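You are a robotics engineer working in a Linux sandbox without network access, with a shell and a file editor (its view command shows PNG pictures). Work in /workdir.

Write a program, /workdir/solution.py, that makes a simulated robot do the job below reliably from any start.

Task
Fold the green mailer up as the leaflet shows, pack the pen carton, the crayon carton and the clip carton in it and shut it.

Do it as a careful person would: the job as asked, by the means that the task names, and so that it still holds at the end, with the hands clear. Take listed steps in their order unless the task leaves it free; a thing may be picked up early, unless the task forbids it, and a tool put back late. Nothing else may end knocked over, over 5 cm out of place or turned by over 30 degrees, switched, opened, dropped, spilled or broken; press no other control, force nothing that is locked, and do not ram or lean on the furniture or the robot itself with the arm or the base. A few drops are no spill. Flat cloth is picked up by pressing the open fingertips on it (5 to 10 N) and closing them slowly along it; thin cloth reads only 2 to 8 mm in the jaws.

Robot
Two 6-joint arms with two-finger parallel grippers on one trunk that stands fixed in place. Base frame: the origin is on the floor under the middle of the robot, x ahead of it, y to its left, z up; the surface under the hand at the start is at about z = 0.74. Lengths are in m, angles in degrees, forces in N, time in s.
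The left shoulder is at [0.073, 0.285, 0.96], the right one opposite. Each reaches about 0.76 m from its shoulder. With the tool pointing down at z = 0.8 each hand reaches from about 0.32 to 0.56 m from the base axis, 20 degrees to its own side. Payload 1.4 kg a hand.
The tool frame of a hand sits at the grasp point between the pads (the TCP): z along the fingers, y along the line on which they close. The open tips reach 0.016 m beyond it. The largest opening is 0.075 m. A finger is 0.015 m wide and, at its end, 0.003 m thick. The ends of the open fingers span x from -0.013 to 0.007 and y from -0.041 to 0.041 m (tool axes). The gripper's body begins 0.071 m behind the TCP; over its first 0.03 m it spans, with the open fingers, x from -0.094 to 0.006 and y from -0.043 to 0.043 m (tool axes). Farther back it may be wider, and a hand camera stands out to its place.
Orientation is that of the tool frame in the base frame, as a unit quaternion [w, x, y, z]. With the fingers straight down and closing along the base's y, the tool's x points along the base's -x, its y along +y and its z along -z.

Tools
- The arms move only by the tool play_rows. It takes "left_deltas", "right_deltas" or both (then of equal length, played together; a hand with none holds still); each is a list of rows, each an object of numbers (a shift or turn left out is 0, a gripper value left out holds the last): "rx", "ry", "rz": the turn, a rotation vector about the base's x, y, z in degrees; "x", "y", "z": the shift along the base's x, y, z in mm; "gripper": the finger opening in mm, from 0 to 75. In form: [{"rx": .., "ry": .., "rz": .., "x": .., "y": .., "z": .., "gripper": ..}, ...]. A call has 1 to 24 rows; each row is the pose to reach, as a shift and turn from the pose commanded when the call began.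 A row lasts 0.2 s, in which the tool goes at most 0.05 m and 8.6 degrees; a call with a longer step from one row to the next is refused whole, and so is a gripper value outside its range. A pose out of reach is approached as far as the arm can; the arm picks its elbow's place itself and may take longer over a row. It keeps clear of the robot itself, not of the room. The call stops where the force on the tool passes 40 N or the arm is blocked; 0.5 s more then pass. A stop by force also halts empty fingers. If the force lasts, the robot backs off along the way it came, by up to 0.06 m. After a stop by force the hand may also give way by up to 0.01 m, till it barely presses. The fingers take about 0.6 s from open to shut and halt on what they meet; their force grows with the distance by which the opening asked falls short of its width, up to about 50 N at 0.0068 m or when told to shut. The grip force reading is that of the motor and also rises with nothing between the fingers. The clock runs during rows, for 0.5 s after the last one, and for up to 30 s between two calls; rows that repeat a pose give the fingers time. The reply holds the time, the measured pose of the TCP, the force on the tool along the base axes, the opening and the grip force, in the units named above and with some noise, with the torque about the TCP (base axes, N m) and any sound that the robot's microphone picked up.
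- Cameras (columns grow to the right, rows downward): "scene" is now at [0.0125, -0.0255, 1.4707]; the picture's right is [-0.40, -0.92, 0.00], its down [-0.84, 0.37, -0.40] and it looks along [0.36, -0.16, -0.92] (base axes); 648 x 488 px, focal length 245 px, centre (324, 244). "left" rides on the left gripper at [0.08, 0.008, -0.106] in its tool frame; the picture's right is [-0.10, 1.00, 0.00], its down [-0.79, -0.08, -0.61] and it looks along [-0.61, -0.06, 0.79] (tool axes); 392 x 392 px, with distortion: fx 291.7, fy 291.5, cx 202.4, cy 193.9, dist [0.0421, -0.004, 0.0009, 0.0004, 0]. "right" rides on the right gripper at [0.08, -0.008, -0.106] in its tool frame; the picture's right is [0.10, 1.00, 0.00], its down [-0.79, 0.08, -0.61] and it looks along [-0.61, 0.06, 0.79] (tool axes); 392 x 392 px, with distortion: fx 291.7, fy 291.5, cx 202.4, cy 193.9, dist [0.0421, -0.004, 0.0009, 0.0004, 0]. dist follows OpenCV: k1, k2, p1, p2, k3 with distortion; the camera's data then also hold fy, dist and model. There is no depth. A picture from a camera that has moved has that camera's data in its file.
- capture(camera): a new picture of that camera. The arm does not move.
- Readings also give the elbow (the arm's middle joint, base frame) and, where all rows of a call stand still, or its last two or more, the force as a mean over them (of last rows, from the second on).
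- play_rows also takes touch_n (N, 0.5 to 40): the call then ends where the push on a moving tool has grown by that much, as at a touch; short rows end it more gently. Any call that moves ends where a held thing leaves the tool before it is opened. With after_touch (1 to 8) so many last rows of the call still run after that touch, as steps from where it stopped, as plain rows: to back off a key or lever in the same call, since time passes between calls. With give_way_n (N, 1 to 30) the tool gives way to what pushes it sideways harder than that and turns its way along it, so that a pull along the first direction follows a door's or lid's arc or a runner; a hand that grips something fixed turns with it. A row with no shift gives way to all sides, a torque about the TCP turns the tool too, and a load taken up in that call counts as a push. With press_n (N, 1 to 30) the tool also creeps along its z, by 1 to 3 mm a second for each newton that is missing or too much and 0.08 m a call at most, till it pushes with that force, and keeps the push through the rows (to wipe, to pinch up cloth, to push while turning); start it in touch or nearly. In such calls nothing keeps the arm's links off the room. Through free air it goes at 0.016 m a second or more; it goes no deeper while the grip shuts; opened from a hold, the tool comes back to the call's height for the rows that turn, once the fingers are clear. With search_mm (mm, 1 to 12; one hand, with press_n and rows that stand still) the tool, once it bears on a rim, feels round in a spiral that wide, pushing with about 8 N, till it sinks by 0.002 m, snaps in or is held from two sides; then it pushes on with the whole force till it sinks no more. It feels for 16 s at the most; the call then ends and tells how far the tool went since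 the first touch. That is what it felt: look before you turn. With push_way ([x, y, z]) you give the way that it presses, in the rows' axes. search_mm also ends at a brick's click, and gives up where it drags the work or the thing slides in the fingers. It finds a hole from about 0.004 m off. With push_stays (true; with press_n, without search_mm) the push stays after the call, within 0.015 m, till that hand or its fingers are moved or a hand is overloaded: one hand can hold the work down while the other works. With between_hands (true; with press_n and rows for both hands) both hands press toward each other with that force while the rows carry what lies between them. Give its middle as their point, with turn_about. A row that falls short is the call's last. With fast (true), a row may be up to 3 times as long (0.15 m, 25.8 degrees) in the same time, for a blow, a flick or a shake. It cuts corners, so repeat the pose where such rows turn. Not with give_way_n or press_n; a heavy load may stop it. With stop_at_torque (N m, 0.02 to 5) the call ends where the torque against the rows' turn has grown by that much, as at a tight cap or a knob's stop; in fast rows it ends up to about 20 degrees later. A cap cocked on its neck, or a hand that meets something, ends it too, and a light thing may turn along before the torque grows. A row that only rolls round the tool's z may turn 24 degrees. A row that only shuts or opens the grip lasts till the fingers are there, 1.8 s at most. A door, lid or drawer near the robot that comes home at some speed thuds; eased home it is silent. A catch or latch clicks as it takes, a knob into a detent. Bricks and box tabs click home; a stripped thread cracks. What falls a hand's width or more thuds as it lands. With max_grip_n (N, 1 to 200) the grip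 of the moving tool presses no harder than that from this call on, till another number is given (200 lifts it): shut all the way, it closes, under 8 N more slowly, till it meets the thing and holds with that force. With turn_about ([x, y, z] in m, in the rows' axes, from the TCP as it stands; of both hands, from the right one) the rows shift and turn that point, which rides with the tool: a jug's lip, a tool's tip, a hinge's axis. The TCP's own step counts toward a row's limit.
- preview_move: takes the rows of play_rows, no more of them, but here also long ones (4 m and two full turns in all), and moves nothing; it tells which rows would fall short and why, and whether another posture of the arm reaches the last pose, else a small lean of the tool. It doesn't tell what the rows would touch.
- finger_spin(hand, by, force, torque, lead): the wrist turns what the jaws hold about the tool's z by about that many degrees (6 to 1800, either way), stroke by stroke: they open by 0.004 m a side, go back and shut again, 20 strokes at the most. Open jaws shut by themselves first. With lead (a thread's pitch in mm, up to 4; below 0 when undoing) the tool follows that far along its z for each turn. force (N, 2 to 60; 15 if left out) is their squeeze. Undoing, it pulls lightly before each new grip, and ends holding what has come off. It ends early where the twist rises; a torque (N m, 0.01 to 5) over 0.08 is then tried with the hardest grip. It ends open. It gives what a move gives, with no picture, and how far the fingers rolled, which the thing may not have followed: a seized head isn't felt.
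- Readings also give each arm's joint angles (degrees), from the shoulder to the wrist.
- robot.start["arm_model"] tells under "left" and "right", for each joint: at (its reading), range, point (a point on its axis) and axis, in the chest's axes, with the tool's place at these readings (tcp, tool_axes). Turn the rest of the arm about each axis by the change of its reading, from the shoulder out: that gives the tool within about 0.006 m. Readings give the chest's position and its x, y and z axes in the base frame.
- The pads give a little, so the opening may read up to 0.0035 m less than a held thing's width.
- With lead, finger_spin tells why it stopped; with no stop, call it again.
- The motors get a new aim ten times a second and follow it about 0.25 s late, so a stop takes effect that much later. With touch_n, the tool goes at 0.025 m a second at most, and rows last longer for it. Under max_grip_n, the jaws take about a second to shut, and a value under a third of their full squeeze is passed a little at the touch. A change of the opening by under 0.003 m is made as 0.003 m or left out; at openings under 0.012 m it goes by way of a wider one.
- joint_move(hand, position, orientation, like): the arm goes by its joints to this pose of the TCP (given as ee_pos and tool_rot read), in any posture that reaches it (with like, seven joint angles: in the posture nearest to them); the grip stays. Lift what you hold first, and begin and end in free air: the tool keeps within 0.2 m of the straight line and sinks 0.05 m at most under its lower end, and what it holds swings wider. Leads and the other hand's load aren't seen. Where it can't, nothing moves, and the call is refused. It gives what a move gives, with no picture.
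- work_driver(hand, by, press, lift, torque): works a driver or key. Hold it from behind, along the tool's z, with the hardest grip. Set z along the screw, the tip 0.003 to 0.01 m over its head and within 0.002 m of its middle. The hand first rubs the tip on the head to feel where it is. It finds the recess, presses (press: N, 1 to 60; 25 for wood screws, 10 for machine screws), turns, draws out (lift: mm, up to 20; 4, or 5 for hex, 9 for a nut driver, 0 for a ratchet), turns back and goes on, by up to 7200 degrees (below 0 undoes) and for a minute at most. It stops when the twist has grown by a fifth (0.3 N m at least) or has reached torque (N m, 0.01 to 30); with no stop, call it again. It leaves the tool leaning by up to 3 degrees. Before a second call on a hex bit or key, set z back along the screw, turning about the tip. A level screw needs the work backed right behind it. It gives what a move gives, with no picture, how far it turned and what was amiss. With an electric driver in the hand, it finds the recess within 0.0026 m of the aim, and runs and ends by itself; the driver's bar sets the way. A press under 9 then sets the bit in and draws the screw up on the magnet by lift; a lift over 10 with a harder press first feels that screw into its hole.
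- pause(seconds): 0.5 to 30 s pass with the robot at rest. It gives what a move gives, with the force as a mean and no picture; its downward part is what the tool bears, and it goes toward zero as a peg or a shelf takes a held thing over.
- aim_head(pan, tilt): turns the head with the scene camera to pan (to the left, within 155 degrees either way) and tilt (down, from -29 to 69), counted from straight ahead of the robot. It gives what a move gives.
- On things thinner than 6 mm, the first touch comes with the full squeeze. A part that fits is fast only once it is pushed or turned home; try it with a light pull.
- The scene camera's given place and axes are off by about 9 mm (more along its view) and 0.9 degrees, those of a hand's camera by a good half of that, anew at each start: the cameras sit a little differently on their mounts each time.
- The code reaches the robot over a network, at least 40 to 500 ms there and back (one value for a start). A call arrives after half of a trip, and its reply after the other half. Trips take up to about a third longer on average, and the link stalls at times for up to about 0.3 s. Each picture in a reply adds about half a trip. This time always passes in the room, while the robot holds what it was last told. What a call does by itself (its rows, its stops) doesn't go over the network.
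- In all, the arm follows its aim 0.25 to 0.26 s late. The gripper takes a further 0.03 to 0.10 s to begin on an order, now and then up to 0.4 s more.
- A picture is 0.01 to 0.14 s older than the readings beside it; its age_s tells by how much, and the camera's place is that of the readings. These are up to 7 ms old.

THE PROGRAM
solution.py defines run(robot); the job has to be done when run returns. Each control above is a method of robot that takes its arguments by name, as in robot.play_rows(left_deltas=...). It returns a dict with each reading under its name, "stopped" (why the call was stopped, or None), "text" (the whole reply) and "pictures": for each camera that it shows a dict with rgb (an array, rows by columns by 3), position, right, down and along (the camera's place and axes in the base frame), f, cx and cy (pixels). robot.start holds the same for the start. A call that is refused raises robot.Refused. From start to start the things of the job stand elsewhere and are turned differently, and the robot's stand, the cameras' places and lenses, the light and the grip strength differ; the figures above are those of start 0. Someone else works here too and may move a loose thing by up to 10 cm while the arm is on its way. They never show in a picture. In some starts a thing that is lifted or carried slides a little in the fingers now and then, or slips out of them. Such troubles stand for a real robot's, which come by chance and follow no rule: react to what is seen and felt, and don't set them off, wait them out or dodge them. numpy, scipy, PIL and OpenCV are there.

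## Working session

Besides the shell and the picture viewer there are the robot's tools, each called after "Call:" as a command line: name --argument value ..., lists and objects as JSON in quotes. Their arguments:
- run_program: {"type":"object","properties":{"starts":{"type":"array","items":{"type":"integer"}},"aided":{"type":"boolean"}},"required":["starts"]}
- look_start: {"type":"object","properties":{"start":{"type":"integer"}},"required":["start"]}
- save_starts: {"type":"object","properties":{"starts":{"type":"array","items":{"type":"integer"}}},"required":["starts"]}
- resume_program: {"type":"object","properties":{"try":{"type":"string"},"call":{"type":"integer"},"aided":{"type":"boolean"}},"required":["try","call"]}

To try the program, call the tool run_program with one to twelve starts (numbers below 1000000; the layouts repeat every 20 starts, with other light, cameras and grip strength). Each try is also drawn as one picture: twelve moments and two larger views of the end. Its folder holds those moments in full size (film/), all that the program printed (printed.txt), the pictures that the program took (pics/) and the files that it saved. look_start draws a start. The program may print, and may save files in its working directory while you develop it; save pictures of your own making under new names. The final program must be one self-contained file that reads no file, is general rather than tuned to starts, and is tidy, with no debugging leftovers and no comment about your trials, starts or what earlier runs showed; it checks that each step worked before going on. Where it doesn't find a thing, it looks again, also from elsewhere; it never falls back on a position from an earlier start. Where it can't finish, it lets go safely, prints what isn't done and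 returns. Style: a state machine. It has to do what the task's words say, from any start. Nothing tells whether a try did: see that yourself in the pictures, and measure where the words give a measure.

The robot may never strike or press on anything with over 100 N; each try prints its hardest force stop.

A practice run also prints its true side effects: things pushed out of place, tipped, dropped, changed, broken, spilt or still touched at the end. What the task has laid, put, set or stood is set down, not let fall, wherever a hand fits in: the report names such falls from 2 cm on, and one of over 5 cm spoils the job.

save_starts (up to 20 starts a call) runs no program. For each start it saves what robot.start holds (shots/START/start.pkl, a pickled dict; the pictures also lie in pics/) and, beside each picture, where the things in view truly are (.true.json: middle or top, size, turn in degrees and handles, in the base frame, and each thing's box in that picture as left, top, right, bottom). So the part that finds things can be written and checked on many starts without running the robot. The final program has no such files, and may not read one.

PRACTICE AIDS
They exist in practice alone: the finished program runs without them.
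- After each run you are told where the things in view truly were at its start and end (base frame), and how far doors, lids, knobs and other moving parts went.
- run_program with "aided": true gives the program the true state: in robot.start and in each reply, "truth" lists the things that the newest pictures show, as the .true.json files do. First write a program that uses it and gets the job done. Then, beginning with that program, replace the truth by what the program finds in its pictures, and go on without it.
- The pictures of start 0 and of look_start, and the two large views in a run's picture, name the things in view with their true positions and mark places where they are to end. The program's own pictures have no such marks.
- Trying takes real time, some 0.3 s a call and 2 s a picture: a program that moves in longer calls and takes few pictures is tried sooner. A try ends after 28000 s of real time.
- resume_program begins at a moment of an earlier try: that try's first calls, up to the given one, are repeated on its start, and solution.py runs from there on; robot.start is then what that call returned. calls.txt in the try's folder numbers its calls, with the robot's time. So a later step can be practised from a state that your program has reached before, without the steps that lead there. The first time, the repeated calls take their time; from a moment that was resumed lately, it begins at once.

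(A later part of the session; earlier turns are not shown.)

Call:
run_program --starts '[3018,3009,3001,3002,3003,3005,3008,3010,3011,3016]'

```text
start 3018: the program ran to its end; ended at 870 s after 500 calls; force stops 0; side effects: none; picture: runs/106_start3018/film.png
truly, at the start (base frame, m): green mailer middle [0.39, -0.095, 0.741], turned -96.0 degrees; pen carton middle [0.6, 0.179, 0.748], turned -52.0 degrees; green mailer inside top [0.394, -0.095, 0.743], turned -96.0 degrees; crayon carton middle [0.48, 0.226, 0.748], turned -89.0 degrees; clip carton middle [0.448, -0.433, 0.749], turned -82.0 degrees; green mailer right front ear middle [0.287, -0.211, 0.741], turned to -0.0 degrees (shut 90.0, open 0.0); green mailer front wall middle [0.298, -0.086, 0.741], turned to -0.0 degrees (shut 90.0, open 0.0); green mailer right outer wall middle [0.377, -0.234, 0.741], turned to -0.0 degrees (shut 90.0, open 0.0); green mailer right wall top middle [0.373, -0.274, 0.741], turned to 0.0 degrees (shut 90.0, open 0.0); green mailer right inner wall middle [0.369, -0.313, 0.741], turned to 0.0 degrees (shut 90.0, open 0.0); green mailer right back ear middle [0.469, -0.228, 0.741], turned to 0.0 degrees (shut 90.0, open 0.0); green mailer back wall middle [0.483, -0.104, 0.741], turned to -0.0 degrees (shut 90.0, open 0.0); green mailer left front ear middle [0.311, 0.038, 0.741], turned to -0.0 degrees (shut 90.0, open 0.0); green mailer left outer wall middle [0.404, 0.044, 0.741], turned to -0.0 degrees (shut 90.0, open 0.0); green mailer left back ear middle [0.494, 0.021, 0.741], turned to 0.0 degrees (shut 90.0, open 0.0); green mailer right lid wing middle [0.562, -0.231, 0.741], turned to 0.0 degrees (shut 90.0, open 0.0)
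truly, at the end (base frame, m): green mailer middle [0.379, -0.021, 0.741], turned -79.0 degrees; green mailer left wall top middle [0.36, 0.077, 0.815], turned to 87.0 degrees (shut 90.0, open 0.0); green mailer right wall top middle [0.397, -0.12, 0.815], turned to 88.4 degrees (shut 90.0, open 0.0); green mailer right outer wall middle [0.398, -0.123, 0.778], turned to 89.6 degrees (shut 90.0, open 0.0); green mailer left outer wall middle [0.36, 0.081, 0.778], turned to 89.6 degrees (shut 90.0, open 0.0); green mailer right inner wall middle [0.397, -0.116, 0.779], turned to 91.1 degrees (shut 90.0, open 0.0); green mailer right lid wing middle [0.398, -0.111, 0.785], turned to 90.2 degrees (shut 90.0, open 0.0); green mailer left inner wall middle [0.361, 0.074, 0.779], turned to 92.5 degrees (shut 90.0, open 0.0); green mailer lid middle [0.379, -0.021, 0.812], turned to 91.4 degrees (shut 90.0, open 0.0); green mailer front wall middle [0.323, -0.032, 0.778], turned to 89.3 degrees (shut 90.0, open 0.0); green mailer back wall middle [0.434, -0.011, 0.778], turned to 91.0 degrees (shut 90.0, open 0.0); sealed card mailer middle [0.634, -0.501, 0.744], turned -99.0 degrees; yellow t-shirt middle [0.578, 0.529, 0.772], its own corners (two of the hem, then the upper outer ends) [[0.499, 0.525, 0.741], [0.571, 0.533, 0.741], [0.627, 0.431, 0.741], [0.523, 0.606, 0.741]], the middle of its top edge [0.662, 0.507, 0.745], 21% lying open
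truly, parts that move: green mailer right front ear turns from 90 (shut) to 0 (open) degrees: -0 at the start, -49.1 to 172 on the way, 89.6 at the end; green mailer front wall turns from 90 (shut) to 0 (open) degrees: -0 at the start, -0 to 152.7 on the way, 89.3 at the end; green mailer right outer wall turns from 90 (shut) to 0 (open) degrees: -0 at the start, -0.2 to 90.7 on the way, 89.6 at the end; green mailer right wall top turns from 90 (shut) to 0 (open) degrees: 0 at the start, -0.1 to 98.1 on the way, 88.4 at the end; green mailer right inner wall turns from 90 (shut) to 0 (open) degrees: 0 at the start, 0 to 111 on the way, 91.1 at the end; green mailer right back ear turns from 90 (shut) to 0 (open) degrees: 0 at the start, -1.6 to 172 on the way, 89.5 at the end; green mailer back wall turns from 90 (shut) to 0 (open) degrees: -0 at the start, -0.2 to 135.5 on the way, 91 at the end; green mailer left front ear turns from 90 (shut) to 0 (open) degrees: -0 at the start, -49.1 to 172 on the way, 89.5 at the end
The mailer is folded, packed and shut.

start 3009: the program ran to its end; ended at 469 s after 353 calls; force stops 1, the hardest at 40 N; side effects: none; picture: runs/106_start3009/film.png
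truly, at the start (base frame, m): green mailer middle [0.443, -0.155, 0.741], turned -96.0 degrees; pen carton middle [0.658, 0.149, 0.748], turned -81.0 degrees; green mailer inside top [0.447, -0.155, 0.743], turned -96.0 degrees; crayon carton middle [0.446, 0.18, 0.748], turned -109.0 degrees; clip carton middle [0.455, -0.49, 0.749], turned -90.0 degrees; green mailer right front ear middle [0.34, -0.27, 0.741], turned to -0.0 degrees (shut 90.0, open 0.0); green mailer front wall middle [0.351, -0.146, 0.741], turned to 0.0 degrees (shut 90.0, open 0.0); green mailer left front ear middle [0.364, -0.021, 0.741], turned to -0.0 degrees (shut 90.0, open 0.0); green mailer right outer wall middle [0.43, -0.294, 0.741], turned to -0.0 degrees (shut 90.0, open 0.0); green mailer right wall top middle [0.426, -0.334, 0.741], turned to 0.0 degrees (shut 90.0, open 0.0); green mailer right inner wall middle [0.422, -0.373, 0.741], turned to 0.0 degrees (shut 90.0, open 0.0); green mailer left wall top middle [0.461, 0.024, 0.741], turned to 0.0 degrees (shut 90.0, open 0.0); green mailer left outer wall middle [0.457, -0.015, 0.741], turned to -0.0 degrees (shut 90.0, open 0.0); green mailer left inner wall middle [0.464, 0.063, 0.741], turned to 0.0 degrees (shut 90.0, open 0.0); green mailer right back ear middle [0.522, -0.288, 0.741], turned to 0.0 degrees (shut 90.0, open 0.0); green mailer back wall middle [0.536, -0.164, 0.741], turned to -0.0 degrees (shut 90.0, open 0.0)
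truly, at the end (base frame, m): green mailer middle [0.39, -0.039, 0.741], turned -87.0 degrees; pen carton middle [0.661, 0.153, 0.748], turned -79.0 degrees; green mailer inside top [0.394, -0.039, 0.743], turned -87.0 degrees; crayon carton middle [0.416, 0.273, 0.748], turned -117.0 degrees; clip carton middle [0.455, -0.49, 0.749], turned -90.0 degrees; green mailer left inner wall middle [0.379, 0.18, 0.742], turned to -0.0 degrees (shut 90.0, open 0.0); green mailer right inner wall middle [0.401, -0.258, 0.742], turned to -0.1 degrees (shut 90.0, open 0.0); green mailer left wall top middle [0.381, 0.141, 0.742], turned to -0.0 degrees (shut 90.0, open 0.0); green mailer right front ear middle [0.325, -0.168, 0.773], turned to -1.1 degrees (shut 90.0, open 0.0); green mailer right wall top middle [0.399, -0.219, 0.742], turned to 0.1 degrees (shut 90.0, open 0.0); green mailer left front ear middle [0.312, 0.082, 0.773], turned to -1.1 degrees (shut 90.0, open 0.0); green mailer left outer wall middle [0.383, 0.101, 0.742], turned to 0.0 degrees (shut 90.0, open 0.0); green mailer right outer wall middle [0.397, -0.179, 0.742], turned to 0.0 degrees (shut 90.0, open 0.0); green mailer left back ear middle [0.463, 0.09, 0.768], turned to -1.2 degrees (shut 90.0, open 0.0); green mailer left lid wing middle [0.527, 0.087, 0.834], turned to 0.8 degrees (shut 90.0, open 0.0); green mailer right back ear middle [0.474, -0.16, 0.77], turned to 3.7 degrees (shut 90.0, open 0.0)
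truly, parts that move: green mailer right front ear turns from 90 (shut) to 0 (open) degrees: -0 at the start, -6.5 to -0 on the way, -1.1 at the end; green mailer front wall turns from 90 (shut) to 0 (open) degrees: 0 at the start, 0 to 137.8 on the way, 65.4 at the end; green mailer left front ear turns from 90 (shut) to 0 (open) degrees: -0 at the start, -6.5 to 0.9 on the way, -1.1 at the end; green mailer right outer wall turns from 90 (shut) to 0 (open) degrees: -0 at the start, -0.1 to 1.3 on the way, 0 at the end; green mailer right wall top turns from 90 (shut) to 0 (open) degrees: 0 at the start, 0 to 0.4 on the way, 0.1 at the end; green mailer right inner wall turns from 90 (shut) to 0 (open) degrees: 0 at the start, -0.1 to 0 on the way, -0.1 at the end; green mailer left wall top turns from 90 (shut) to 0 (open) degrees: 0 at the start, 0 to 0.1 on the way, -0 at the end; green mailer left outer wall turns from 90 (shut) to 0 (open) degrees: -0 at the start, -0 to 1.5 on the way, 0 at the end
Trouble in "front wall": a move was broken off: stopped in row 3 (left hand): the force on the tool passed its limit at 40 N (the readings are from after the stop); the commanded pose is now the measured one
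Trouble in "front wall": the front wall stands at only 64 degrees
Trouble in "front wall": the front wall stands at only 67 degrees
Trouble in "front wall": the front wall stands at only 66 degrees
Not done: the left side wall is not locked; the right side wall is not locked; the pen carton is not packed; the crayon carton is not packed; the clip carton is not packed; the lid is not shut.

start 3001: the program ran to its end; ended at 873 s after 510 calls; force stops 0; side effects: none; picture: runs/106_start3001/film.png
truly, at the start (base frame, m): green mailer middle [0.28, -0.107, 0.741], turned -89.0 degrees; pen carton middle [0.502, 0.19, 0.748], turned -73.0 degrees; green mailer inside top [0.284, -0.107, 0.743], turned -89.0 degrees; crayon carton middle [0.33, 0.23, 0.748], turned -109.0 degrees; clip carton middle [0.299, -0.44, 0.749], turned -89.0 degrees; green mailer left wall top middle [0.275, 0.073, 0.741], turned to 0.0 degrees (shut 90.0, open 0.0); green mailer left outer wall middle [0.276, 0.033, 0.741], turned to -0.0 degrees (shut 90.0, open 0.0); green mailer left inner wall middle [0.274, 0.112, 0.741], turned to 0.0 degrees (shut 90.0, open 0.0); green mailer left front ear middle [0.185, 0.016, 0.741], turned to -0.0 degrees (shut 90.0, open 0.0); green mailer left back ear middle [0.368, 0.021, 0.741], turned to 0.0 degrees (shut 90.0, open 0.0); green mailer right outer wall middle [0.283, -0.247, 0.741], turned to -0.0 degrees (shut 90.0, open 0.0); green mailer right wall top middle [0.284, -0.287, 0.741], turned to 0.0 degrees (shut 90.0, open 0.0); green mailer right back ear middle [0.375, -0.23, 0.741], turned to 0.0 degrees (shut 90.0, open 0.0); green mailer right inner wall middle [0.285, -0.326, 0.741], turned to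 0.0 degrees (shut 90.0, open 0.0); green mailer front wall middle [0.187, -0.109, 0.741], turned to 0.0 degrees (shut 90.0, open 0.0); green mailer left lid wing middle [0.461, 0.017, 0.741], turned to 0.0 degrees (shut 90.0, open 0.0)
truly, at the end (base frame, m): green mailer middle [0.386, -0.029, 0.741], turned -83.0 degrees; green mailer left wall top middle [0.373, 0.07, 0.815], turned to 87.5 degrees (shut 90.0, open 0.0); green mailer right wall top middle [0.399, -0.128, 0.815], turned to 88.3 degrees (shut 90.0, open 0.0); green mailer left outer wall middle [0.373, 0.074, 0.778], turned to 89.6 degrees (shut 90.0, open 0.0); green mailer right outer wall middle [0.4, -0.132, 0.778], turned to 89.6 degrees (shut 90.0, open 0.0); green mailer left lid wing middle [0.376, 0.063, 0.785], turned to 89.2 degrees (shut 90.0, open 0.0); green mailer left inner wall middle [0.374, 0.066, 0.779], turned to 91.9 degrees (shut 90.0, open 0.0); green mailer right lid wing middle [0.4, -0.12, 0.785], turned to 89.5 degrees (shut 90.0, open 0.0); green mailer right inner wall middle [0.399, -0.125, 0.779], turned to 91.1 degrees (shut 90.0, open 0.0); green mailer lid middle [0.387, -0.029, 0.812], turned to 91.4 degrees (shut 90.0, open 0.0); green mailer front wall middle [0.33, -0.037, 0.778], turned to 89.3 degrees (shut 90.0, open 0.0); sealed card mailer middle [0.479, -0.499, 0.744], turned -97.0 degrees; green mailer back wall middle [0.442, -0.022, 0.778], turned to 91.0 degrees (shut 90.0, open 0.0); yellow t-shirt middle [0.428, 0.529, 0.772], its own corners (two of the hem, then the upper outer ends) [[0.349, 0.525, 0.741], [0.421, 0.533, 0.741], [0.477, 0.431, 0.741], [0.373, 0.606, 0.741]], the middle of its top edge [0.512, 0.507, 0.745], 21% lying open
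truly, parts that move: green mailer left wall top turns from 90 (shut) to 0 (open) degrees: 0 at the start, -0.1 to 99 on the way, 87.5 at the end; green mailer left outer wall turns from 90 (shut) to 0 (open) degrees: -0 at the start, -0.5 to 90.5 on the way, 89.6 at the end; green mailer left inner wall turns from 90 (shut) to 0 (open) degrees: 0 at the start, -0.1 to 107.9 on the way, 91.9 at the end; green mailer left front ear turns from 90 (shut) to 0 (open) degrees: -0 at the start, -41.8 to 172 on the way, 89.5 at the end; green mailer left back ear turns from 90 (shut) to 0 (open) degrees: 0 at the start, -4.1 to 172 on the way, 89.5 at the end; green mailer right outer wall turns from 90 (shut) to 0 (open) degrees: -0 at the start, -0 to 90.7 on the way, 89.6 at the end; green mailer right wall top turns from 90 (shut) to 0 (open) degrees: 0 at the start, 0 to 95.6 on the way, 88.3 at the end; green mailer right back ear turns from 90 (shut) to 0 (open) degrees: 0 at the start, -0.8 to 172 on the way, 89.5 at the end
The mailer is folded, packed and shut.

start 3002: the program ran to its end; ended at 895 s after 529 calls; force stops 0; side effects: none; picture: runs/106_start3002/film.png
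truly, at the start (base frame, m): green mailer middle [0.311, 0.058, 0.741], turned -81.0 degrees; pen carton middle [0.519, 0.326, 0.748], turned -116.0 degrees; green mailer inside top [0.315, 0.059, 0.743], turned -81.0 degrees; crayon carton middle [0.382, 0.364, 0.748], turned -89.0 degrees; clip carton middle [0.38, -0.29, 0.749], turned -87.0 degrees; green mailer right front ear middle [0.241, -0.081, 0.741], turned to -0.0 degrees (shut 90.0, open 0.0); green mailer right outer wall middle [0.334, -0.08, 0.741], turned to -0.0 degrees (shut 90.0, open 0.0); green mailer right wall top middle [0.34, -0.119, 0.741], turned to 0.0 degrees (shut 90.0, open 0.0); green mailer front wall middle [0.219, 0.043, 0.741], turned to 0.0 degrees (shut 90.0, open 0.0); green mailer right inner wall middle [0.347, -0.158, 0.741], turned to 0.0 degrees (shut 90.0, open 0.0); green mailer left inner wall middle [0.275, 0.274, 0.741], turned to 0.0 degrees (shut 90.0, open 0.0); green mailer left wall top middle [0.281, 0.235, 0.741], turned to 0.0 degrees (shut 90.0, open 0.0); green mailer right back ear middle [0.422, -0.05, 0.741], turned to 0.0 degrees (shut 90.0, open 0.0); green mailer left outer wall middle [0.288, 0.196, 0.741], turned to -0.0 degrees (shut 90.0, open 0.0); green mailer left back ear middle [0.38, 0.197, 0.741], turned to 0.0 degrees (shut 90.0, open 0.0); green mailer back wall middle [0.402, 0.073, 0.741], turned to -0.0 degrees (shut 90.0, open 0.0)
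truly, at the end (base frame, m): green mailer middle [0.371, -0.03, 0.741], turned -82.0 degrees; green mailer left wall top middle [0.358, 0.069, 0.815], turned to 87.6 degrees (shut 90.0, open 0.0); green mailer right wall top middle [0.384, -0.129, 0.815], turned to 86.4 degrees (shut 90.0, open 0.0); green mailer left outer wall middle [0.357, 0.073, 0.778], turned to 89.6 degrees (shut 90.0, open 0.0); green mailer right outer wall middle [0.385, -0.133, 0.778], turned to 89.6 degrees (shut 90.0, open 0.0); green mailer left lid wing middle [0.361, 0.062, 0.785], turned to 89.2 degrees (shut 90.0, open 0.0); green mailer right lid wing middle [0.385, -0.121, 0.785], turned to 89.8 degrees (shut 90.0, open 0.0); green mailer right inner wall middle [0.384, -0.126, 0.779], turned to 93.0 degrees (shut 90.0, open 0.0); green mailer left inner wall middle [0.358, 0.066, 0.779], turned to 91.8 degrees (shut 90.0, open 0.0); green mailer lid middle [0.371, -0.03, 0.812], turned to 91.4 degrees (shut 90.0, open 0.0); sealed card mailer middle [0.56, -0.338, 0.744], turned -90.0 degrees; green mailer front wall middle [0.315, -0.037, 0.778], turned to 89.3 degrees (shut 90.0, open 0.0); green mailer back wall middle [0.426, -0.023, 0.778], turned to 91.0 degrees (shut 90.0, open 0.0)
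truly, parts that move: green mailer right front ear turns from 90 (shut) to 0 (open) degrees: -0 at the start, -56.2 to 172 on the way, 89.5 at the end; green mailer right outer wall turns from 90 (shut) to 0 (open) degrees: -0 at the start, -0.8 to 90.7 on the way, 89.6 at the end; green mailer right wall top turns from 90 (shut) to 0 (open) degrees: 0 at the start, 0 to 98.9 on the way, 86.4 at the end; green mailer front wall turns from 90 (shut) to 0 (open) degrees: 0 at the start, 0 to 154.8 on the way, 89.3 at the end; green mailer right inner wall turns from 90 (shut) to 0 (open) degrees: 0 at the start, 0 to 109 on the way, 93 at the end; green mailer left inner wall turns from 90 (shut) to 0 (open) degrees: 0 at the start, 0 to 106.5 on the way, 91.8 at the end; green mailer left wall top turns from 90 (shut) to 0 (open) degrees: 0 at the start, 0 to 98.5 on the way, 87.6 at the end; green mailer right back ear turns from 90 (shut) to 0 (open) degrees: 0 at the start, -1.3 to 172 on the way, 89.6 at the end
Trouble in "pack": the carton is not between the fingers
The mailer is folded, packed and shut.

start 3003: the program ran to its end; ended at 997 s after 704 calls; force stops 1, the hardest at 40 N; side effects: none; picture: runs/106_start3003/film.png
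truly, at the start (base frame, m): green mailer middle [0.359, 0.006, 0.741], turned -87.0 degrees; pen carton middle [0.6, 0.289, 0.748], turned -71.0 degrees; green mailer inside top [0.363, 0.006, 0.743], turned -87.0 degrees; crayon carton middle [0.398, 0.34, 0.748], turned -80.0 degrees; clip carton middle [0.422, -0.344, 0.749], turned -72.0 degrees; green mailer left inner wall middle [0.347, 0.224, 0.741], turned to 0.0 degrees (shut 90.0, open 0.0); green mailer right front ear middle [0.275, -0.124, 0.741], turned to -0.0 degrees (shut 90.0, open 0.0); green mailer right outer wall middle [0.367, -0.134, 0.741], turned to -0.0 degrees (shut 90.0, open 0.0); green mailer left wall top middle [0.349, 0.185, 0.741], turned to 0.0 degrees (shut 90.0, open 0.0); green mailer right wall top middle [0.369, -0.174, 0.741], turned to 0.0 degrees (shut 90.0, open 0.0); green mailer left outer wall middle [0.351, 0.146, 0.741], turned to -0.0 degrees (shut 90.0, open 0.0); green mailer front wall middle [0.266, 0.001, 0.741], turned to -0.0 degrees (shut 90.0, open 0.0); green mailer right inner wall middle [0.371, -0.213, 0.741], turned to 0.0 degrees (shut 90.0, open 0.0); green mailer left back ear middle [0.444, 0.136, 0.741], turned to 0.0 degrees (shut 90.0, open 0.0); green mailer right back ear middle [0.458, -0.114, 0.741], turned to 0.0 degrees (shut 90.0, open 0.0); green mailer left front ear middle [0.261, 0.126, 0.741], turned to -0.0 degrees (shut 90.0, open 0.0)
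truly, at the end (base frame, m): green mailer middle [0.357, -0.024, 0.741], turned -92.0 degrees; pen carton middle [0.533, 0.35, 0.748], turned -87.0 degrees; green mailer inside top [0.361, -0.024, 0.743], turned -92.0 degrees; crayon carton middle [0.479, 0.361, 0.748], turned -87.0 degrees; clip carton middle [0.422, -0.344, 0.749], turned -72.0 degrees; green mailer left lid wing middle [0.428, 0.093, 0.868], turned to 1.2 degrees (shut 90.0, open 0.0); green mailer left wall top middle [0.36, 0.076, 0.815], turned to 89.2 degrees (shut 90.0, open 0.0); green mailer left back ear middle [0.392, 0.075, 0.777], turned to 89.6 degrees (shut 90.0, open 0.0); green mailer left outer wall middle [0.36, 0.08, 0.778], turned to 89.6 degrees (shut 90.0, open 0.0); green mailer left inner wall middle [0.36, 0.073, 0.779], turned to 90.2 degrees (shut 90.0, open 0.0); green mailer tuck flap middle [0.443, -0.026, 0.955], turned to -1.0 degrees (shut 90.0, open 0.0); green mailer lid middle [0.425, -0.026, 0.868], turned to -10.1 degrees (shut 90.0, open 0.0); green mailer back wall middle [0.414, -0.025, 0.778], turned to 89.2 degrees (shut 90.0, open 0.0); green mailer front wall middle [0.301, -0.022, 0.778], turned to 90.8 degrees (shut 90.0, open 0.0); green mailer right lid wing middle [0.416, -0.144, 0.869], turned to 13.0 degrees (shut 90.0, open 0.0); green mailer right wall top middle [0.355, -0.124, 0.815], turned to 89.2 degrees (shut 90.0, open 0.0)
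truly, parts that move: green mailer left inner wall turns from 90 (shut) to 0 (open) degrees: 0 at the start, -0.1 to 100.3 on the way, 90.2 at the end; green mailer right front ear turns from 90 (shut) to 0 (open) degrees: -0 at the start, -73.3 to 172 on the way, 89.6 at the end; green mailer right outer wall turns from 90 (shut) to 0 (open) degrees: -0 at the start, -0.4 to 90.6 on the way, 89.6 at the end; green mailer left wall top turns from 90 (shut) to 0 (open) degrees: 0 at the start, -0.1 to 98.7 on the way, 89.2 at the end; green mailer right wall top turns from 90 (shut) to 0 (open) degrees: 0 at the start, 0 to 98.7 on the way, 89.2 at the end; green mailer left outer wall turns from 90 (shut) to 0 (open) degrees: -0 at the start, -0 to 90.5 on the way, 89.6 at the end; green mailer front wall turns from 90 (shut) to 0 (open) degrees: -0 at the start, -0 to 160 on the way, 90.8 at the end; green mailer right inner wall turns from 90 (shut) to 0 (open) degrees: 0 at the start, -0.1 to 103.8 on the way, 90.2 at the end
Trouble in "front wall": a move was broken off: stopped in row 3 (left hand): the force on the tool passed its limit at 40 N (the readings are from after the stop); the commanded pose is now the measured one
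Trouble in "pack": the carton is not between the fingers
Trouble in "pack": the carton is not between the fingers
Trouble in "pack": the carton is not between the fingers
Trouble in "pack": the carton is not between the fingers
Trouble in "pack": the carton is not between the fingers
Trouble in "pack": the carton is not between the fingers
Trouble in "pack": the carton is not between the fingers
Trouble in "pack": the carton is not between the fingers
Trouble in "pack": the carton is not between the fingers
Trouble in "pack": the carton is not between the fingers
Trouble in "pack": the carton is not between the fingers
Trouble in "pack": the carton is not between the fingers
Trouble in "pack": the carton is not between the fingers
Trouble in "pack": the carton is not between the fingers
Not done: the pen carton is not packed; the crayon carton is not packed; the clip carton is not packed; the lid is not shut.

start 3005: the program ran to its end; ended at 903 s after 491 calls; force stops 0; side effects: none; picture: runs/106_start3005/film.png
truly, at the start (base frame, m): green mailer middle [0.351, -0.099, 0.741], turned -91.0 degrees; pen carton middle [0.555, 0.154, 0.748], turned -116.0 degrees; green mailer inside top [0.355, -0.1, 0.743], turned -91.0 degrees; crayon carton middle [0.366, 0.229, 0.748], turned -93.0 degrees; clip carton middle [0.36, -0.447, 0.749], turned -84.0 degrees; green mailer right wall top middle [0.348, -0.279, 0.741], turned to 0.0 degrees (shut 90.0, open 0.0); green mailer right outer wall middle [0.348, -0.239, 0.741], turned to -0.0 degrees (shut 90.0, open 0.0); green mailer left wall top middle [0.354, 0.08, 0.741], turned to 0.0 degrees (shut 90.0, open 0.0); green mailer left inner wall middle [0.354, 0.12, 0.741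], turned to 0.0 degrees (shut 90.0, open 0.0); green mailer left outer wall middle [0.353, 0.041, 0.741], turned to -0.0 degrees (shut 90.0, open 0.0); green mailer right inner wall middle [0.347, -0.319, 0.741], turned to 0.0 degrees (shut 90.0, open 0.0); green mailer right back ear middle [0.44, -0.226, 0.741], turned to 0.0 degrees (shut 90.0, open 0.0); green mailer left front ear middle [0.261, 0.027, 0.741], turned to -0.0 degrees (shut 90.0, open 0.0); green mailer right front ear middle [0.257, -0.223, 0.741], turned to -0.0 degrees (shut 90.0, open 0.0); green mailer left back ear middle [0.444, 0.024, 0.741], turned to 0.0 degrees (shut 90.0, open 0.0); green mailer right lid wing middle [0.533, -0.222, 0.741], turned to 0.0 degrees (shut 90.0, open 0.0)
truly, at the end (base frame, m): green mailer middle [0.379, -0.03, 0.741], turned -81.0 degrees; green mailer left wall top middle [0.362, 0.069, 0.815], turned to 86.8 degrees (shut 90.0, open 0.0); green mailer right wall top middle [0.395, -0.129, 0.815], turned to 87.9 degrees (shut 90.0, open 0.0); green mailer left outer wall middle [0.362, 0.072, 0.778], turned to 89.6 degrees (shut 90.0, open 0.0); green mailer right outer wall middle [0.396, -0.132, 0.778], turned to 89.6 degrees (shut 90.0, open 0.0); green mailer right inner wall middle [0.395, -0.125, 0.779], turned to 91.6 degrees (shut 90.0, open 0.0); green mailer right lid wing middle [0.396, -0.12, 0.785], turned to 90.6 degrees (shut 90.0, open 0.0); green mailer left inner wall middle [0.363, 0.065, 0.779], turned to 92.6 degrees (shut 90.0, open 0.0); green mailer lid middle [0.379, -0.03, 0.812], turned to 91.4 degrees (shut 90.0, open 0.0); green mailer front wall middle [0.323, -0.039, 0.778], turned to 89.3 degrees (shut 90.0, open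 0.0); green mailer back wall middle [0.434, -0.021, 0.778], turned to 91.0 degrees (shut 90.0, open 0.0); sealed card mailer middle [0.541, -0.512, 0.744], turned -96.0 degrees; yellow t-shirt middle [0.478, 0.529, 0.772], its own corners (two of the hem, then the upper outer ends) [[0.399, 0.525, 0.741], [0.471, 0.533, 0.741], [0.527, 0.431, 0.741], [0.423, 0.606, 0.741]], the middle of its top edge [0.562, 0.507, 0.745], 21% lying open
truly, parts that move: green mailer right wall top turns from 90 (shut) to 0 (open) degrees: 0 at the start, 0 to 98.9 on the way, 87.9 at the end; green mailer right outer wall turns from 90 (shut) to 0 (open) degrees: -0 at the start, -0 to 90.6 on the way, 89.6 at the end; green mailer left wall top turns from 90 (shut) to 0 (open) degrees: 0 at the start, 0 to 98.8 on the way, 86.8 at the end; green mailer left inner wall turns from 90 (shut) to 0 (open) degrees: 0 at the start, -0.1 to 110.7 on the way, 92.6 at the end; green mailer left outer wall turns from 90 (shut) to 0 (open) degrees: -0 at the start, -0 to 90.5 on the way, 89.6 at the end; green mailer right inner wall turns from 90 (shut) to 0 (open) degrees: 0 at the start, 0 to 110.4 on the way, 91.6 at the end; green mailer right back ear turns from 90 (shut) to 0 (open) degrees: 0 at the start, -1.7 to 172 on the way, 89.5 at the end; green mailer left front ear turns from 90 (shut) to 0 (open) degrees: -0 at the start, -64.9 to 172 on the way, 89.5 at the end
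The mailer is folded, packed and shut.

start 3008: the program ran to its end; ended at 868 s after 537 calls; force stops 1, the hardest at 40 N; side effects: none; picture: runs/106_start3008/film.png
truly, at the start (base frame, m): green mailer middle [0.373, -0.047, 0.741], turned -86.0 degrees; pen carton middle [0.566, 0.187, 0.748], turned -64.0 degrees; green mailer inside top [0.377, -0.047, 0.743], turned -86.0 degrees; crayon carton middle [0.404, 0.281, 0.748], turned -97.0 degrees; clip carton middle [0.422, -0.38, 0.749], turned -116.0 degrees; green mailer left wall top middle [0.36, 0.132, 0.741], turned to 0.0 degrees (shut 90.0, open 0.0); green mailer left outer wall middle [0.363, 0.093, 0.741], turned to -0.0 degrees (shut 90.0, open 0.0); green mailer left front ear middle [0.272, 0.071, 0.741], turned to -0.0 degrees (shut 90.0, open 0.0); green mailer left inner wall middle [0.357, 0.172, 0.741], turned to 0.0 degrees (shut 90.0, open 0.0); green mailer left back ear middle [0.455, 0.085, 0.741], turned to 0.0 degrees (shut 90.0, open 0.0); green mailer right front ear middle [0.291, -0.179, 0.741], turned to -0.0 degrees (shut 90.0, open 0.0); green mailer right outer wall middle [0.383, -0.187, 0.741], turned to -0.0 degrees (shut 90.0, open 0.0); green mailer front wall middle [0.28, -0.054, 0.741], turned to 0.0 degrees (shut 90.0, open 0.0); green mailer right wall top middle [0.386, -0.226, 0.741], turned to 0.0 degrees (shut 90.0, open 0.0); green mailer right inner wall middle [0.389, -0.265, 0.741], turned to 0.0 degrees (shut 90.0, open 0.0); green mailer back wall middle [0.466, -0.04, 0.741], turned to -0.0 degrees (shut 90.0, open 0.0)
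truly, at the end (base frame, m): green mailer middle [0.376, -0.04, 0.741], turned -86.0 degrees; green mailer left wall top middle [0.369, 0.06, 0.815], turned to 84.5 degrees (shut 90.0, open 0.0); green mailer right wall top middle [0.383, -0.14, 0.815], turned to 88.0 degrees (shut 90.0, open 0.0); green mailer left outer wall middle [0.369, 0.063, 0.778], turned to 89.7 degrees (shut 90.0, open 0.0); green mailer right outer wall middle [0.383, -0.143, 0.778], turned to 89.6 degrees (shut 90.0, open 0.0); green mailer left inner wall middle [0.37, 0.056, 0.779], turned to 94.9 degrees (shut 90.0, open 0.0); green mailer right lid wing middle [0.384, -0.132, 0.785], turned to 89.9 degrees (shut 90.0, open 0.0); green mailer right inner wall middle [0.383, -0.136, 0.779], turned to 91.4 degrees (shut 90.0, open 0.0); green mailer lid middle [0.376, -0.04, 0.812], turned to 91.4 degrees (shut 90.0, open 0.0); green mailer front wall middle [0.319, -0.044, 0.778], turned to 89.3 degrees (shut 90.0, open 0.0); green mailer back wall middle [0.432, -0.036, 0.778], turned to 91.0 degrees (shut 90.0, open 0.0); sealed card mailer middle [0.604, -0.465, 0.744], turned -95.0 degrees; yellow t-shirt middle [0.528, 0.579, 0.772], its own corners (two of the hem, then the upper outer ends) [[0.449, 0.575, 0.741], [0.521, 0.583, 0.741], [0.577, 0.481, 0.741], [0.473, 0.656, 0.741]], the middle of its top edge [0.612, 0.557, 0.745], 21% lying open
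truly, parts that move: green mailer left wall top turns from 90 (shut) to 0 (open) degrees: 0 at the start, 0 to 98.9 on the way, 84.5 at the end; green mailer left outer wall turns from 90 (shut) to 0 (open) degrees: -0 at the start, -0 to 90.5 on the way, 89.7 at the end; green mailer left front ear turns from 90 (shut) to 0 (open) degrees: -0 at the start, -71.1 to 172 on the way, 89.6 at the end; green mailer left inner wall turns from 90 (shut) to 0 (open) degrees: 0 at the start, 0 to 110.7 on the way, 94.9 at the end; green mailer left back ear turns from 90 (shut) to 0 (open) degrees: 0 at the start, -2.8 to 172 on the way, 89.7 at the end; green mailer right front ear turns from 90 (shut) to 0 (open) degrees: -0 at the start, -71.1 to 172 on the way, 89.6 at the end; green mailer right outer wall turns from 90 (shut) to 0 (open) degrees: -0 at the start, -0 to 90.6 on the way, 89.6 at the end; green mailer front wall turns from 90 (shut) to 0 (open) degrees: 0 at the start, 0 to 159.3 on the way, 89.3 at the end
Trouble in "front wall": a move was broken off: stopped in row 3 (left hand): the force on the tool passed its limit at 40 N (the readings are from after the stop); the commanded pose is now the measured one
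The mailer is folded, packed and shut.

start 3010: the program ran to its end; ended at 853 s after 487 calls; force stops 0; side effects: none; picture: runs/106_start3010/film.png
truly, at the start (base frame, m): green mailer middle [0.284, -0.033, 0.741], turned -88.0 degrees; pen carton middle [0.463, 0.249, 0.748], turned -119.0 degrees; green mailer inside top [0.288, -0.033, 0.743], turned -88.0 degrees; crayon carton middle [0.335, 0.29, 0.748], turned -90.0 degrees; clip carton middle [0.304, -0.386, 0.749], turned -87.0 degrees; green mailer right outer wall middle [0.289, -0.173, 0.741], turned to -0.0 degrees (shut 90.0, open 0.0); green mailer left back ear middle [0.371, 0.095, 0.741], turned to 0.0 degrees (shut 90.0, open 0.0); green mailer right back ear middle [0.38, -0.155, 0.741], turned to 0.0 degrees (shut 90.0, open 0.0); green mailer left wall top middle [0.277, 0.146, 0.741], turned to 0.0 degrees (shut 90.0, open 0.0); green mailer left inner wall middle [0.276, 0.185, 0.741], turned to 0.0 degrees (shut 90.0, open 0.0); green mailer back wall middle [0.377, -0.03, 0.741], turned to -0.0 degrees (shut 90.0, open 0.0); green mailer left outer wall middle [0.279, 0.106, 0.741], turned to -0.0 degrees (shut 90.0, open 0.0); green mailer right wall top middle [0.291, -0.213, 0.741], turned to 0.0 degrees (shut 90.0, open 0.0); green mailer left lid wing middle [0.463, 0.093, 0.741], turned to 0.0 degrees (shut 90.0, open 0.0); green mailer right front ear middle [0.197, -0.162, 0.741], turned to -0.0 degrees (shut 90.0, open 0.0); green mailer front wall middle [0.191, -0.037, 0.741], turned to 0.0 degrees (shut 90.0, open 0.0)
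truly, at the end (base frame, m): green mailer middle [0.367, -0.023, 0.741], turned -79.0 degrees; green mailer left wall top middle [0.348, 0.075, 0.815], turned to 86.8 degrees (shut 90.0, open 0.0); green mailer right wall top middle [0.386, -0.122, 0.815], turned to 88.3 degrees (shut 90.0, open 0.0); green mailer left outer wall middle [0.347, 0.078, 0.778], turned to 89.6 degrees (shut 90.0, open 0.0); green mailer right outer wall middle [0.386, -0.125, 0.778], turned to 89.6 degrees (shut 90.0, open 0.0); green mailer left lid wing middle [0.351, 0.067, 0.785], turned to 89.7 degrees (shut 90.0, open 0.0); green mailer left inner wall middle [0.348, 0.071, 0.779], turned to 92.6 degrees (shut 90.0, open 0.0); green mailer right lid wing middle [0.386, -0.114, 0.785], turned to 89.9 degrees (shut 90.0, open 0.0); green mailer right inner wall middle [0.385, -0.118, 0.779], turned to 91.2 degrees (shut 90.0, open 0.0); green mailer lid middle [0.367, -0.023, 0.812], turned to 91.4 degrees (shut 90.0, open 0.0); green mailer front wall middle [0.311, -0.034, 0.778], turned to 89.3 degrees (shut 90.0, open 0.0); sealed card mailer middle [0.527, -0.439, 0.744], turned -99.0 degrees; green mailer back wall middle [0.422, -0.013, 0.778], turned to 91.0 degrees (shut 90.0, open 0.0); yellow t-shirt middle [0.428, 0.579, 0.772], its own corners (two of the hem, then the upper outer ends) [[0.349, 0.575, 0.741], [0.421, 0.583, 0.741], [0.477, 0.481, 0.741], [0.373, 0.656, 0.741]], the middle of its top edge [0.512, 0.557, 0.745], 21% lying open
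truly, parts that move: green mailer right outer wall turns from 90 (shut) to 0 (open) degrees: -0 at the start, -0.1 to 90.6 on the way, 89.6 at the end; green mailer left back ear turns from 90 (shut) to 0 (open) degrees: 0 at the start, -3.9 to 172 on the way, 89.6 at the end; green mailer right back ear turns from 90 (shut) to 0 (open) degrees: 0 at the start, -0.5 to 172 on the way, 89.5 at the end; green mailer left wall top turns from 90 (shut) to 0 (open) degrees: 0 at the start, 0 to 99 on the way, 86.8 at the end; green mailer left inner wall turns from 90 (shut) to 0 (open) degrees: 0 at the start, 0 to 110.9 on the way, 92.6 at the end; green mailer back wall turns from 90 (shut) to 0 (open) degrees: -0 at the start, -0.1 to 134.6 on the way, 91 at the end; green mailer left outer wall turns from 90 (shut) to 0 (open) degrees: -0 at the start, -0.1 to 90.5 on the way, 89.6 at the end; green mailer right wall top turns from 90 (shut) to 0 (open) degrees: 0 at the start, 0 to 98.9 on the way, 88.3 at the end
The mailer is folded, packed and shut.

start 3011: the program ran to its end; ended at 940 s after 495 calls; force stops 0; side effects: none; picture: runs/106_start3011/film.png
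truly, at the start (base frame, m): green mailer middle [0.285, -0.03, 0.741], turned -92.0 degrees; pen carton middle [0.497, 0.201, 0.748], turned -116.0 degrees; green mailer inside top [0.289, -0.031, 0.743], turned -92.0 degrees; crayon carton middle [0.335, 0.29, 0.748], turned -90.0 degrees; clip carton middle [0.306, -0.395, 0.749], turned -78.0 degrees; green mailer left outer wall middle [0.291, 0.109, 0.741], turned to -0.0 degrees (shut 90.0, open 0.0); green mailer right outer wall middle [0.279, -0.17, 0.741], turned to -0.0 degrees (shut 90.0, open 0.0); green mailer left wall top middle [0.293, 0.149, 0.741], turned to 0.0 degrees (shut 90.0, open 0.0); green mailer right back ear middle [0.371, -0.159, 0.741], turned to 0.0 degrees (shut 90.0, open 0.0); green mailer left back ear middle [0.382, 0.091, 0.741], turned to 0.0 degrees (shut 90.0, open 0.0); green mailer left inner wall middle [0.295, 0.188, 0.741], turned to 0.0 degrees (shut 90.0, open 0.0); green mailer right wall top middle [0.277, -0.21, 0.741], turned to 0.0 degrees (shut 90.0, open 0.0); green mailer back wall middle [0.378, -0.034, 0.741], turned to -0.0 degrees (shut 90.0, open 0.0); green mailer left front ear middle [0.199, 0.099, 0.741], turned to -0.0 degrees (shut 90.0, open 0.0); green mailer right front ear middle [0.188, -0.152, 0.741], turned to -0.0 degrees (shut 90.0, open 0.0); green mailer right inner wall middle [0.276, -0.249, 0.741], turned to 0.0 degrees (shut 90.0, open 0.0)
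truly, at the end (base frame, m): green mailer middle [0.358, -0.033, 0.741], turned -77.0 degrees; green mailer left wall top middle [0.336, 0.065, 0.815], turned to 87.1 degrees (shut 90.0, open 0.0); green mailer right wall top middle [0.38, -0.13, 0.815], turned to 88.8 degrees (shut 90.0, open 0.0); green mailer left outer wall middle [0.335, 0.068, 0.778], turned to 89.6 degrees (shut 90.0, open 0.0); green mailer right outer wall middle [0.381, -0.134, 0.778], turned to 89.6 degrees (shut 90.0, open 0.0); green mailer left inner wall middle [0.337, 0.061, 0.779], turned to 92.3 degrees (shut 90.0, open 0.0); green mailer left lid wing middle [0.34, 0.057, 0.785], turned to 91.7 degrees (shut 90.0, open 0.0); green mailer right inner wall middle [0.379, -0.127, 0.779], turned to 90.6 degrees (shut 90.0, open 0.0); green mailer right lid wing middle [0.38, -0.122, 0.785], turned to 90.8 degrees (shut 90.0, open 0.0); green mailer lid middle [0.358, -0.033, 0.812], turned to 91.4 degrees (shut 90.0, open 0.0); green mailer front wall middle [0.302, -0.045, 0.778], turned to 89.3 degrees (shut 90.0, open 0.0); green mailer back wall middle [0.413, -0.021, 0.778], turned to 91.0 degrees (shut 90.0, open 0.0); sealed card mailer middle [0.548, -0.471, 0.744], turned -88.0 degrees; yellow t-shirt middle [0.428, 0.579, 0.772], its own corners (two of the hem, then the upper outer ends) [[0.349, 0.575, 0.741], [0.421, 0.583, 0.741], [0.477, 0.481, 0.741], [0.373, 0.656, 0.741]], the middle of its top edge [0.512, 0.557, 0.745], 21% lying open
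truly, parts that move: green mailer left outer wall turns from 90 (shut) to 0 (open) degrees: -0 at the start, -0 to 90.5 on the way, 89.6 at the end; green mailer right outer wall turns from 90 (shut) to 0 (open) degrees: -0 at the start, -0 to 90.6 on the way, 89.6 at the end; green mailer left wall top turns from 90 (shut) to 0 (open) degrees: 0 at the start, -0.1 to 99 on the way, 87.1 at the end; green mailer right back ear turns from 90 (shut) to 0 (open) degrees: 0 at the start, -0.3 to 172 on the way, 89.5 at the end; green mailer left back ear turns from 90 (shut) to 0 (open) degrees: 0 at the start, -3.1 to 172 on the way, 89.5 at the end; green mailer left inner wall turns from 90 (shut) to 0 (open) degrees: 0 at the start, -0.1 to 109.1 on the way, 92.3 at the end; green mailer right wall top turns from 90 (shut) to 0 (open) degrees: 0 at the start, 0 to 98.9 on the way, 88.8 at the end; green mailer back wall turns from 90 (shut) to 0 (open) degrees: -0 at the start, -0.2 to 134.5 on the way, 91 at the end
The mailer is folded, packed and shut.

start 3016: the program ran to its end; ended at 850 s after 494 calls; force stops 0; side effects: none; picture: runs/106_start3016/film.png
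truly, at the start (base frame, m): green mailer middle [0.273, 0.012, 0.741], turned -108.0 degrees; pen carton middle [0.46, 0.256, 0.748], turned -74.0 degrees; green mailer inside top [0.277, 0.01, 0.743], turned -108.0 degrees; crayon carton middle [0.335, 0.34, 0.748], turned -90.0 degrees; clip carton middle [0.322, -0.337, 0.749], turned -96.0 degrees; green mailer left inner wall middle [0.341, 0.22, 0.741], turned to 0.0 degrees (shut 90.0, open 0.0); green mailer left wall top middle [0.329, 0.183, 0.741], turned to 0.0 degrees (shut 90.0, open 0.0); green mailer left outer wall middle [0.317, 0.145, 0.741], turned to -0.0 degrees (shut 90.0, open 0.0); green mailer left back ear middle [0.399, 0.102, 0.741], turned to 0.0 degrees (shut 90.0, open 0.0); green mailer right back ear middle [0.322, -0.136, 0.741], turned to 0.0 degrees (shut 90.0, open 0.0); green mailer left front ear middle [0.225, 0.159, 0.741], turned to -0.0 degrees (shut 90.0, open 0.0); green mailer right outer wall middle [0.23, -0.122, 0.741], turned to -0.0 degrees (shut 90.0, open 0.0); green mailer right wall top middle [0.218, -0.16, 0.741], turned to 0.0 degrees (shut 90.0, open 0.0); green mailer right lid wing middle [0.412, -0.159, 0.741], turned to 0.0 degrees (shut 90.0, open 0.0); green mailer back wall middle [0.362, -0.017, 0.741], turned to -0.0 degrees (shut 90.0, open 0.0); green mailer left lid wing middle [0.485, 0.068, 0.741], turned to 0.0 degrees (shut 90.0, open 0.0)
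truly, at the end (base frame, m): green mailer middle [0.372, -0.034, 0.741], turned -77.0 degrees; green mailer left wall top middle [0.35, 0.063, 0.815], turned to 86.6 degrees (shut 90.0, open 0.0); green mailer right wall top middle [0.395, -0.132, 0.815], turned to 86.9 degrees (shut 90.0, open 0.0); green mailer left outer wall middle [0.349, 0.067, 0.778], turned to 89.6 degrees (shut 90.0, open 0.0); green mailer left lid wing middle [0.354, 0.056, 0.785], turned to 89.3 degrees (shut 90.0, open 0.0); green mailer left inner wall middle [0.351, 0.06, 0.779], turned to 92.8 degrees (shut 90.0, open 0.0); green mailer right outer wall middle [0.395, -0.135, 0.778], turned to 89.6 degrees (shut 90.0, open 0.0); green mailer right inner wall middle [0.394, -0.128, 0.779], turned to 92.5 degrees (shut 90.0, open 0.0); green mailer lid middle [0.373, -0.034, 0.812], turned to 91.4 degrees (shut 90.0, open 0.0); green mailer front wall middle [0.317, -0.047, 0.778], turned to 89.3 degrees (shut 90.0, open 0.0); sealed card mailer middle [0.544, -0.408, 0.744], turned -97.0 degrees; green mailer back wall middle [0.427, -0.022, 0.778], turned to 91.0 degrees (shut 90.0, open 0.0); yellow t-shirt middle [0.428, 0.629, 0.772], its own corners (two of the hem, then the upper outer ends) [[0.349, 0.625, 0.741], [0.421, 0.633, 0.741], [0.477, 0.531, 0.741], [0.373, 0.706, 0.741]], the middle of its top edge [0.512, 0.607, 0.745], 21% lying open
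truly, parts that move: green mailer left inner wall turns from 90 (shut) to 0 (open) degrees: 0 at the start, -0.1 to 110.3 on the way, 92.8 at the end; green mailer left wall top turns from 90 (shut) to 0 (open) degrees: 0 at the start, -0.1 to 98.1 on the way, 86.6 at the end; green mailer left outer wall turns from 90 (shut) to 0 (open) degrees: -0 at the start, -0.9 to 90.5 on the way, 89.6 at the end; green mailer left back ear turns from 90 (shut) to 0 (open) degrees: 0 at the start, -2.8 to 172 on the way, 89.5 at the end; green mailer right back ear turns from 90 (shut) to 0 (open) degrees: 0 at the start, -1.6 to 172 on the way, 89.5 at the end; green mailer left front ear turns from 90 (shut) to 0 (open) degrees: -0 at the start, -59.1 to 172 on the way, 89.5 at the end; green mailer right outer wall turns from 90 (shut) to 0 (open) degrees: -0 at the start, -0 to 90.7 on the way, 89.6 at the end; green mailer right wall top turns from 90 (shut) to 0 (open) degrees: 0 at the start, 0 to 98.9 on the way, 86.9 at the end
The mailer is folded, packed and shut.
```

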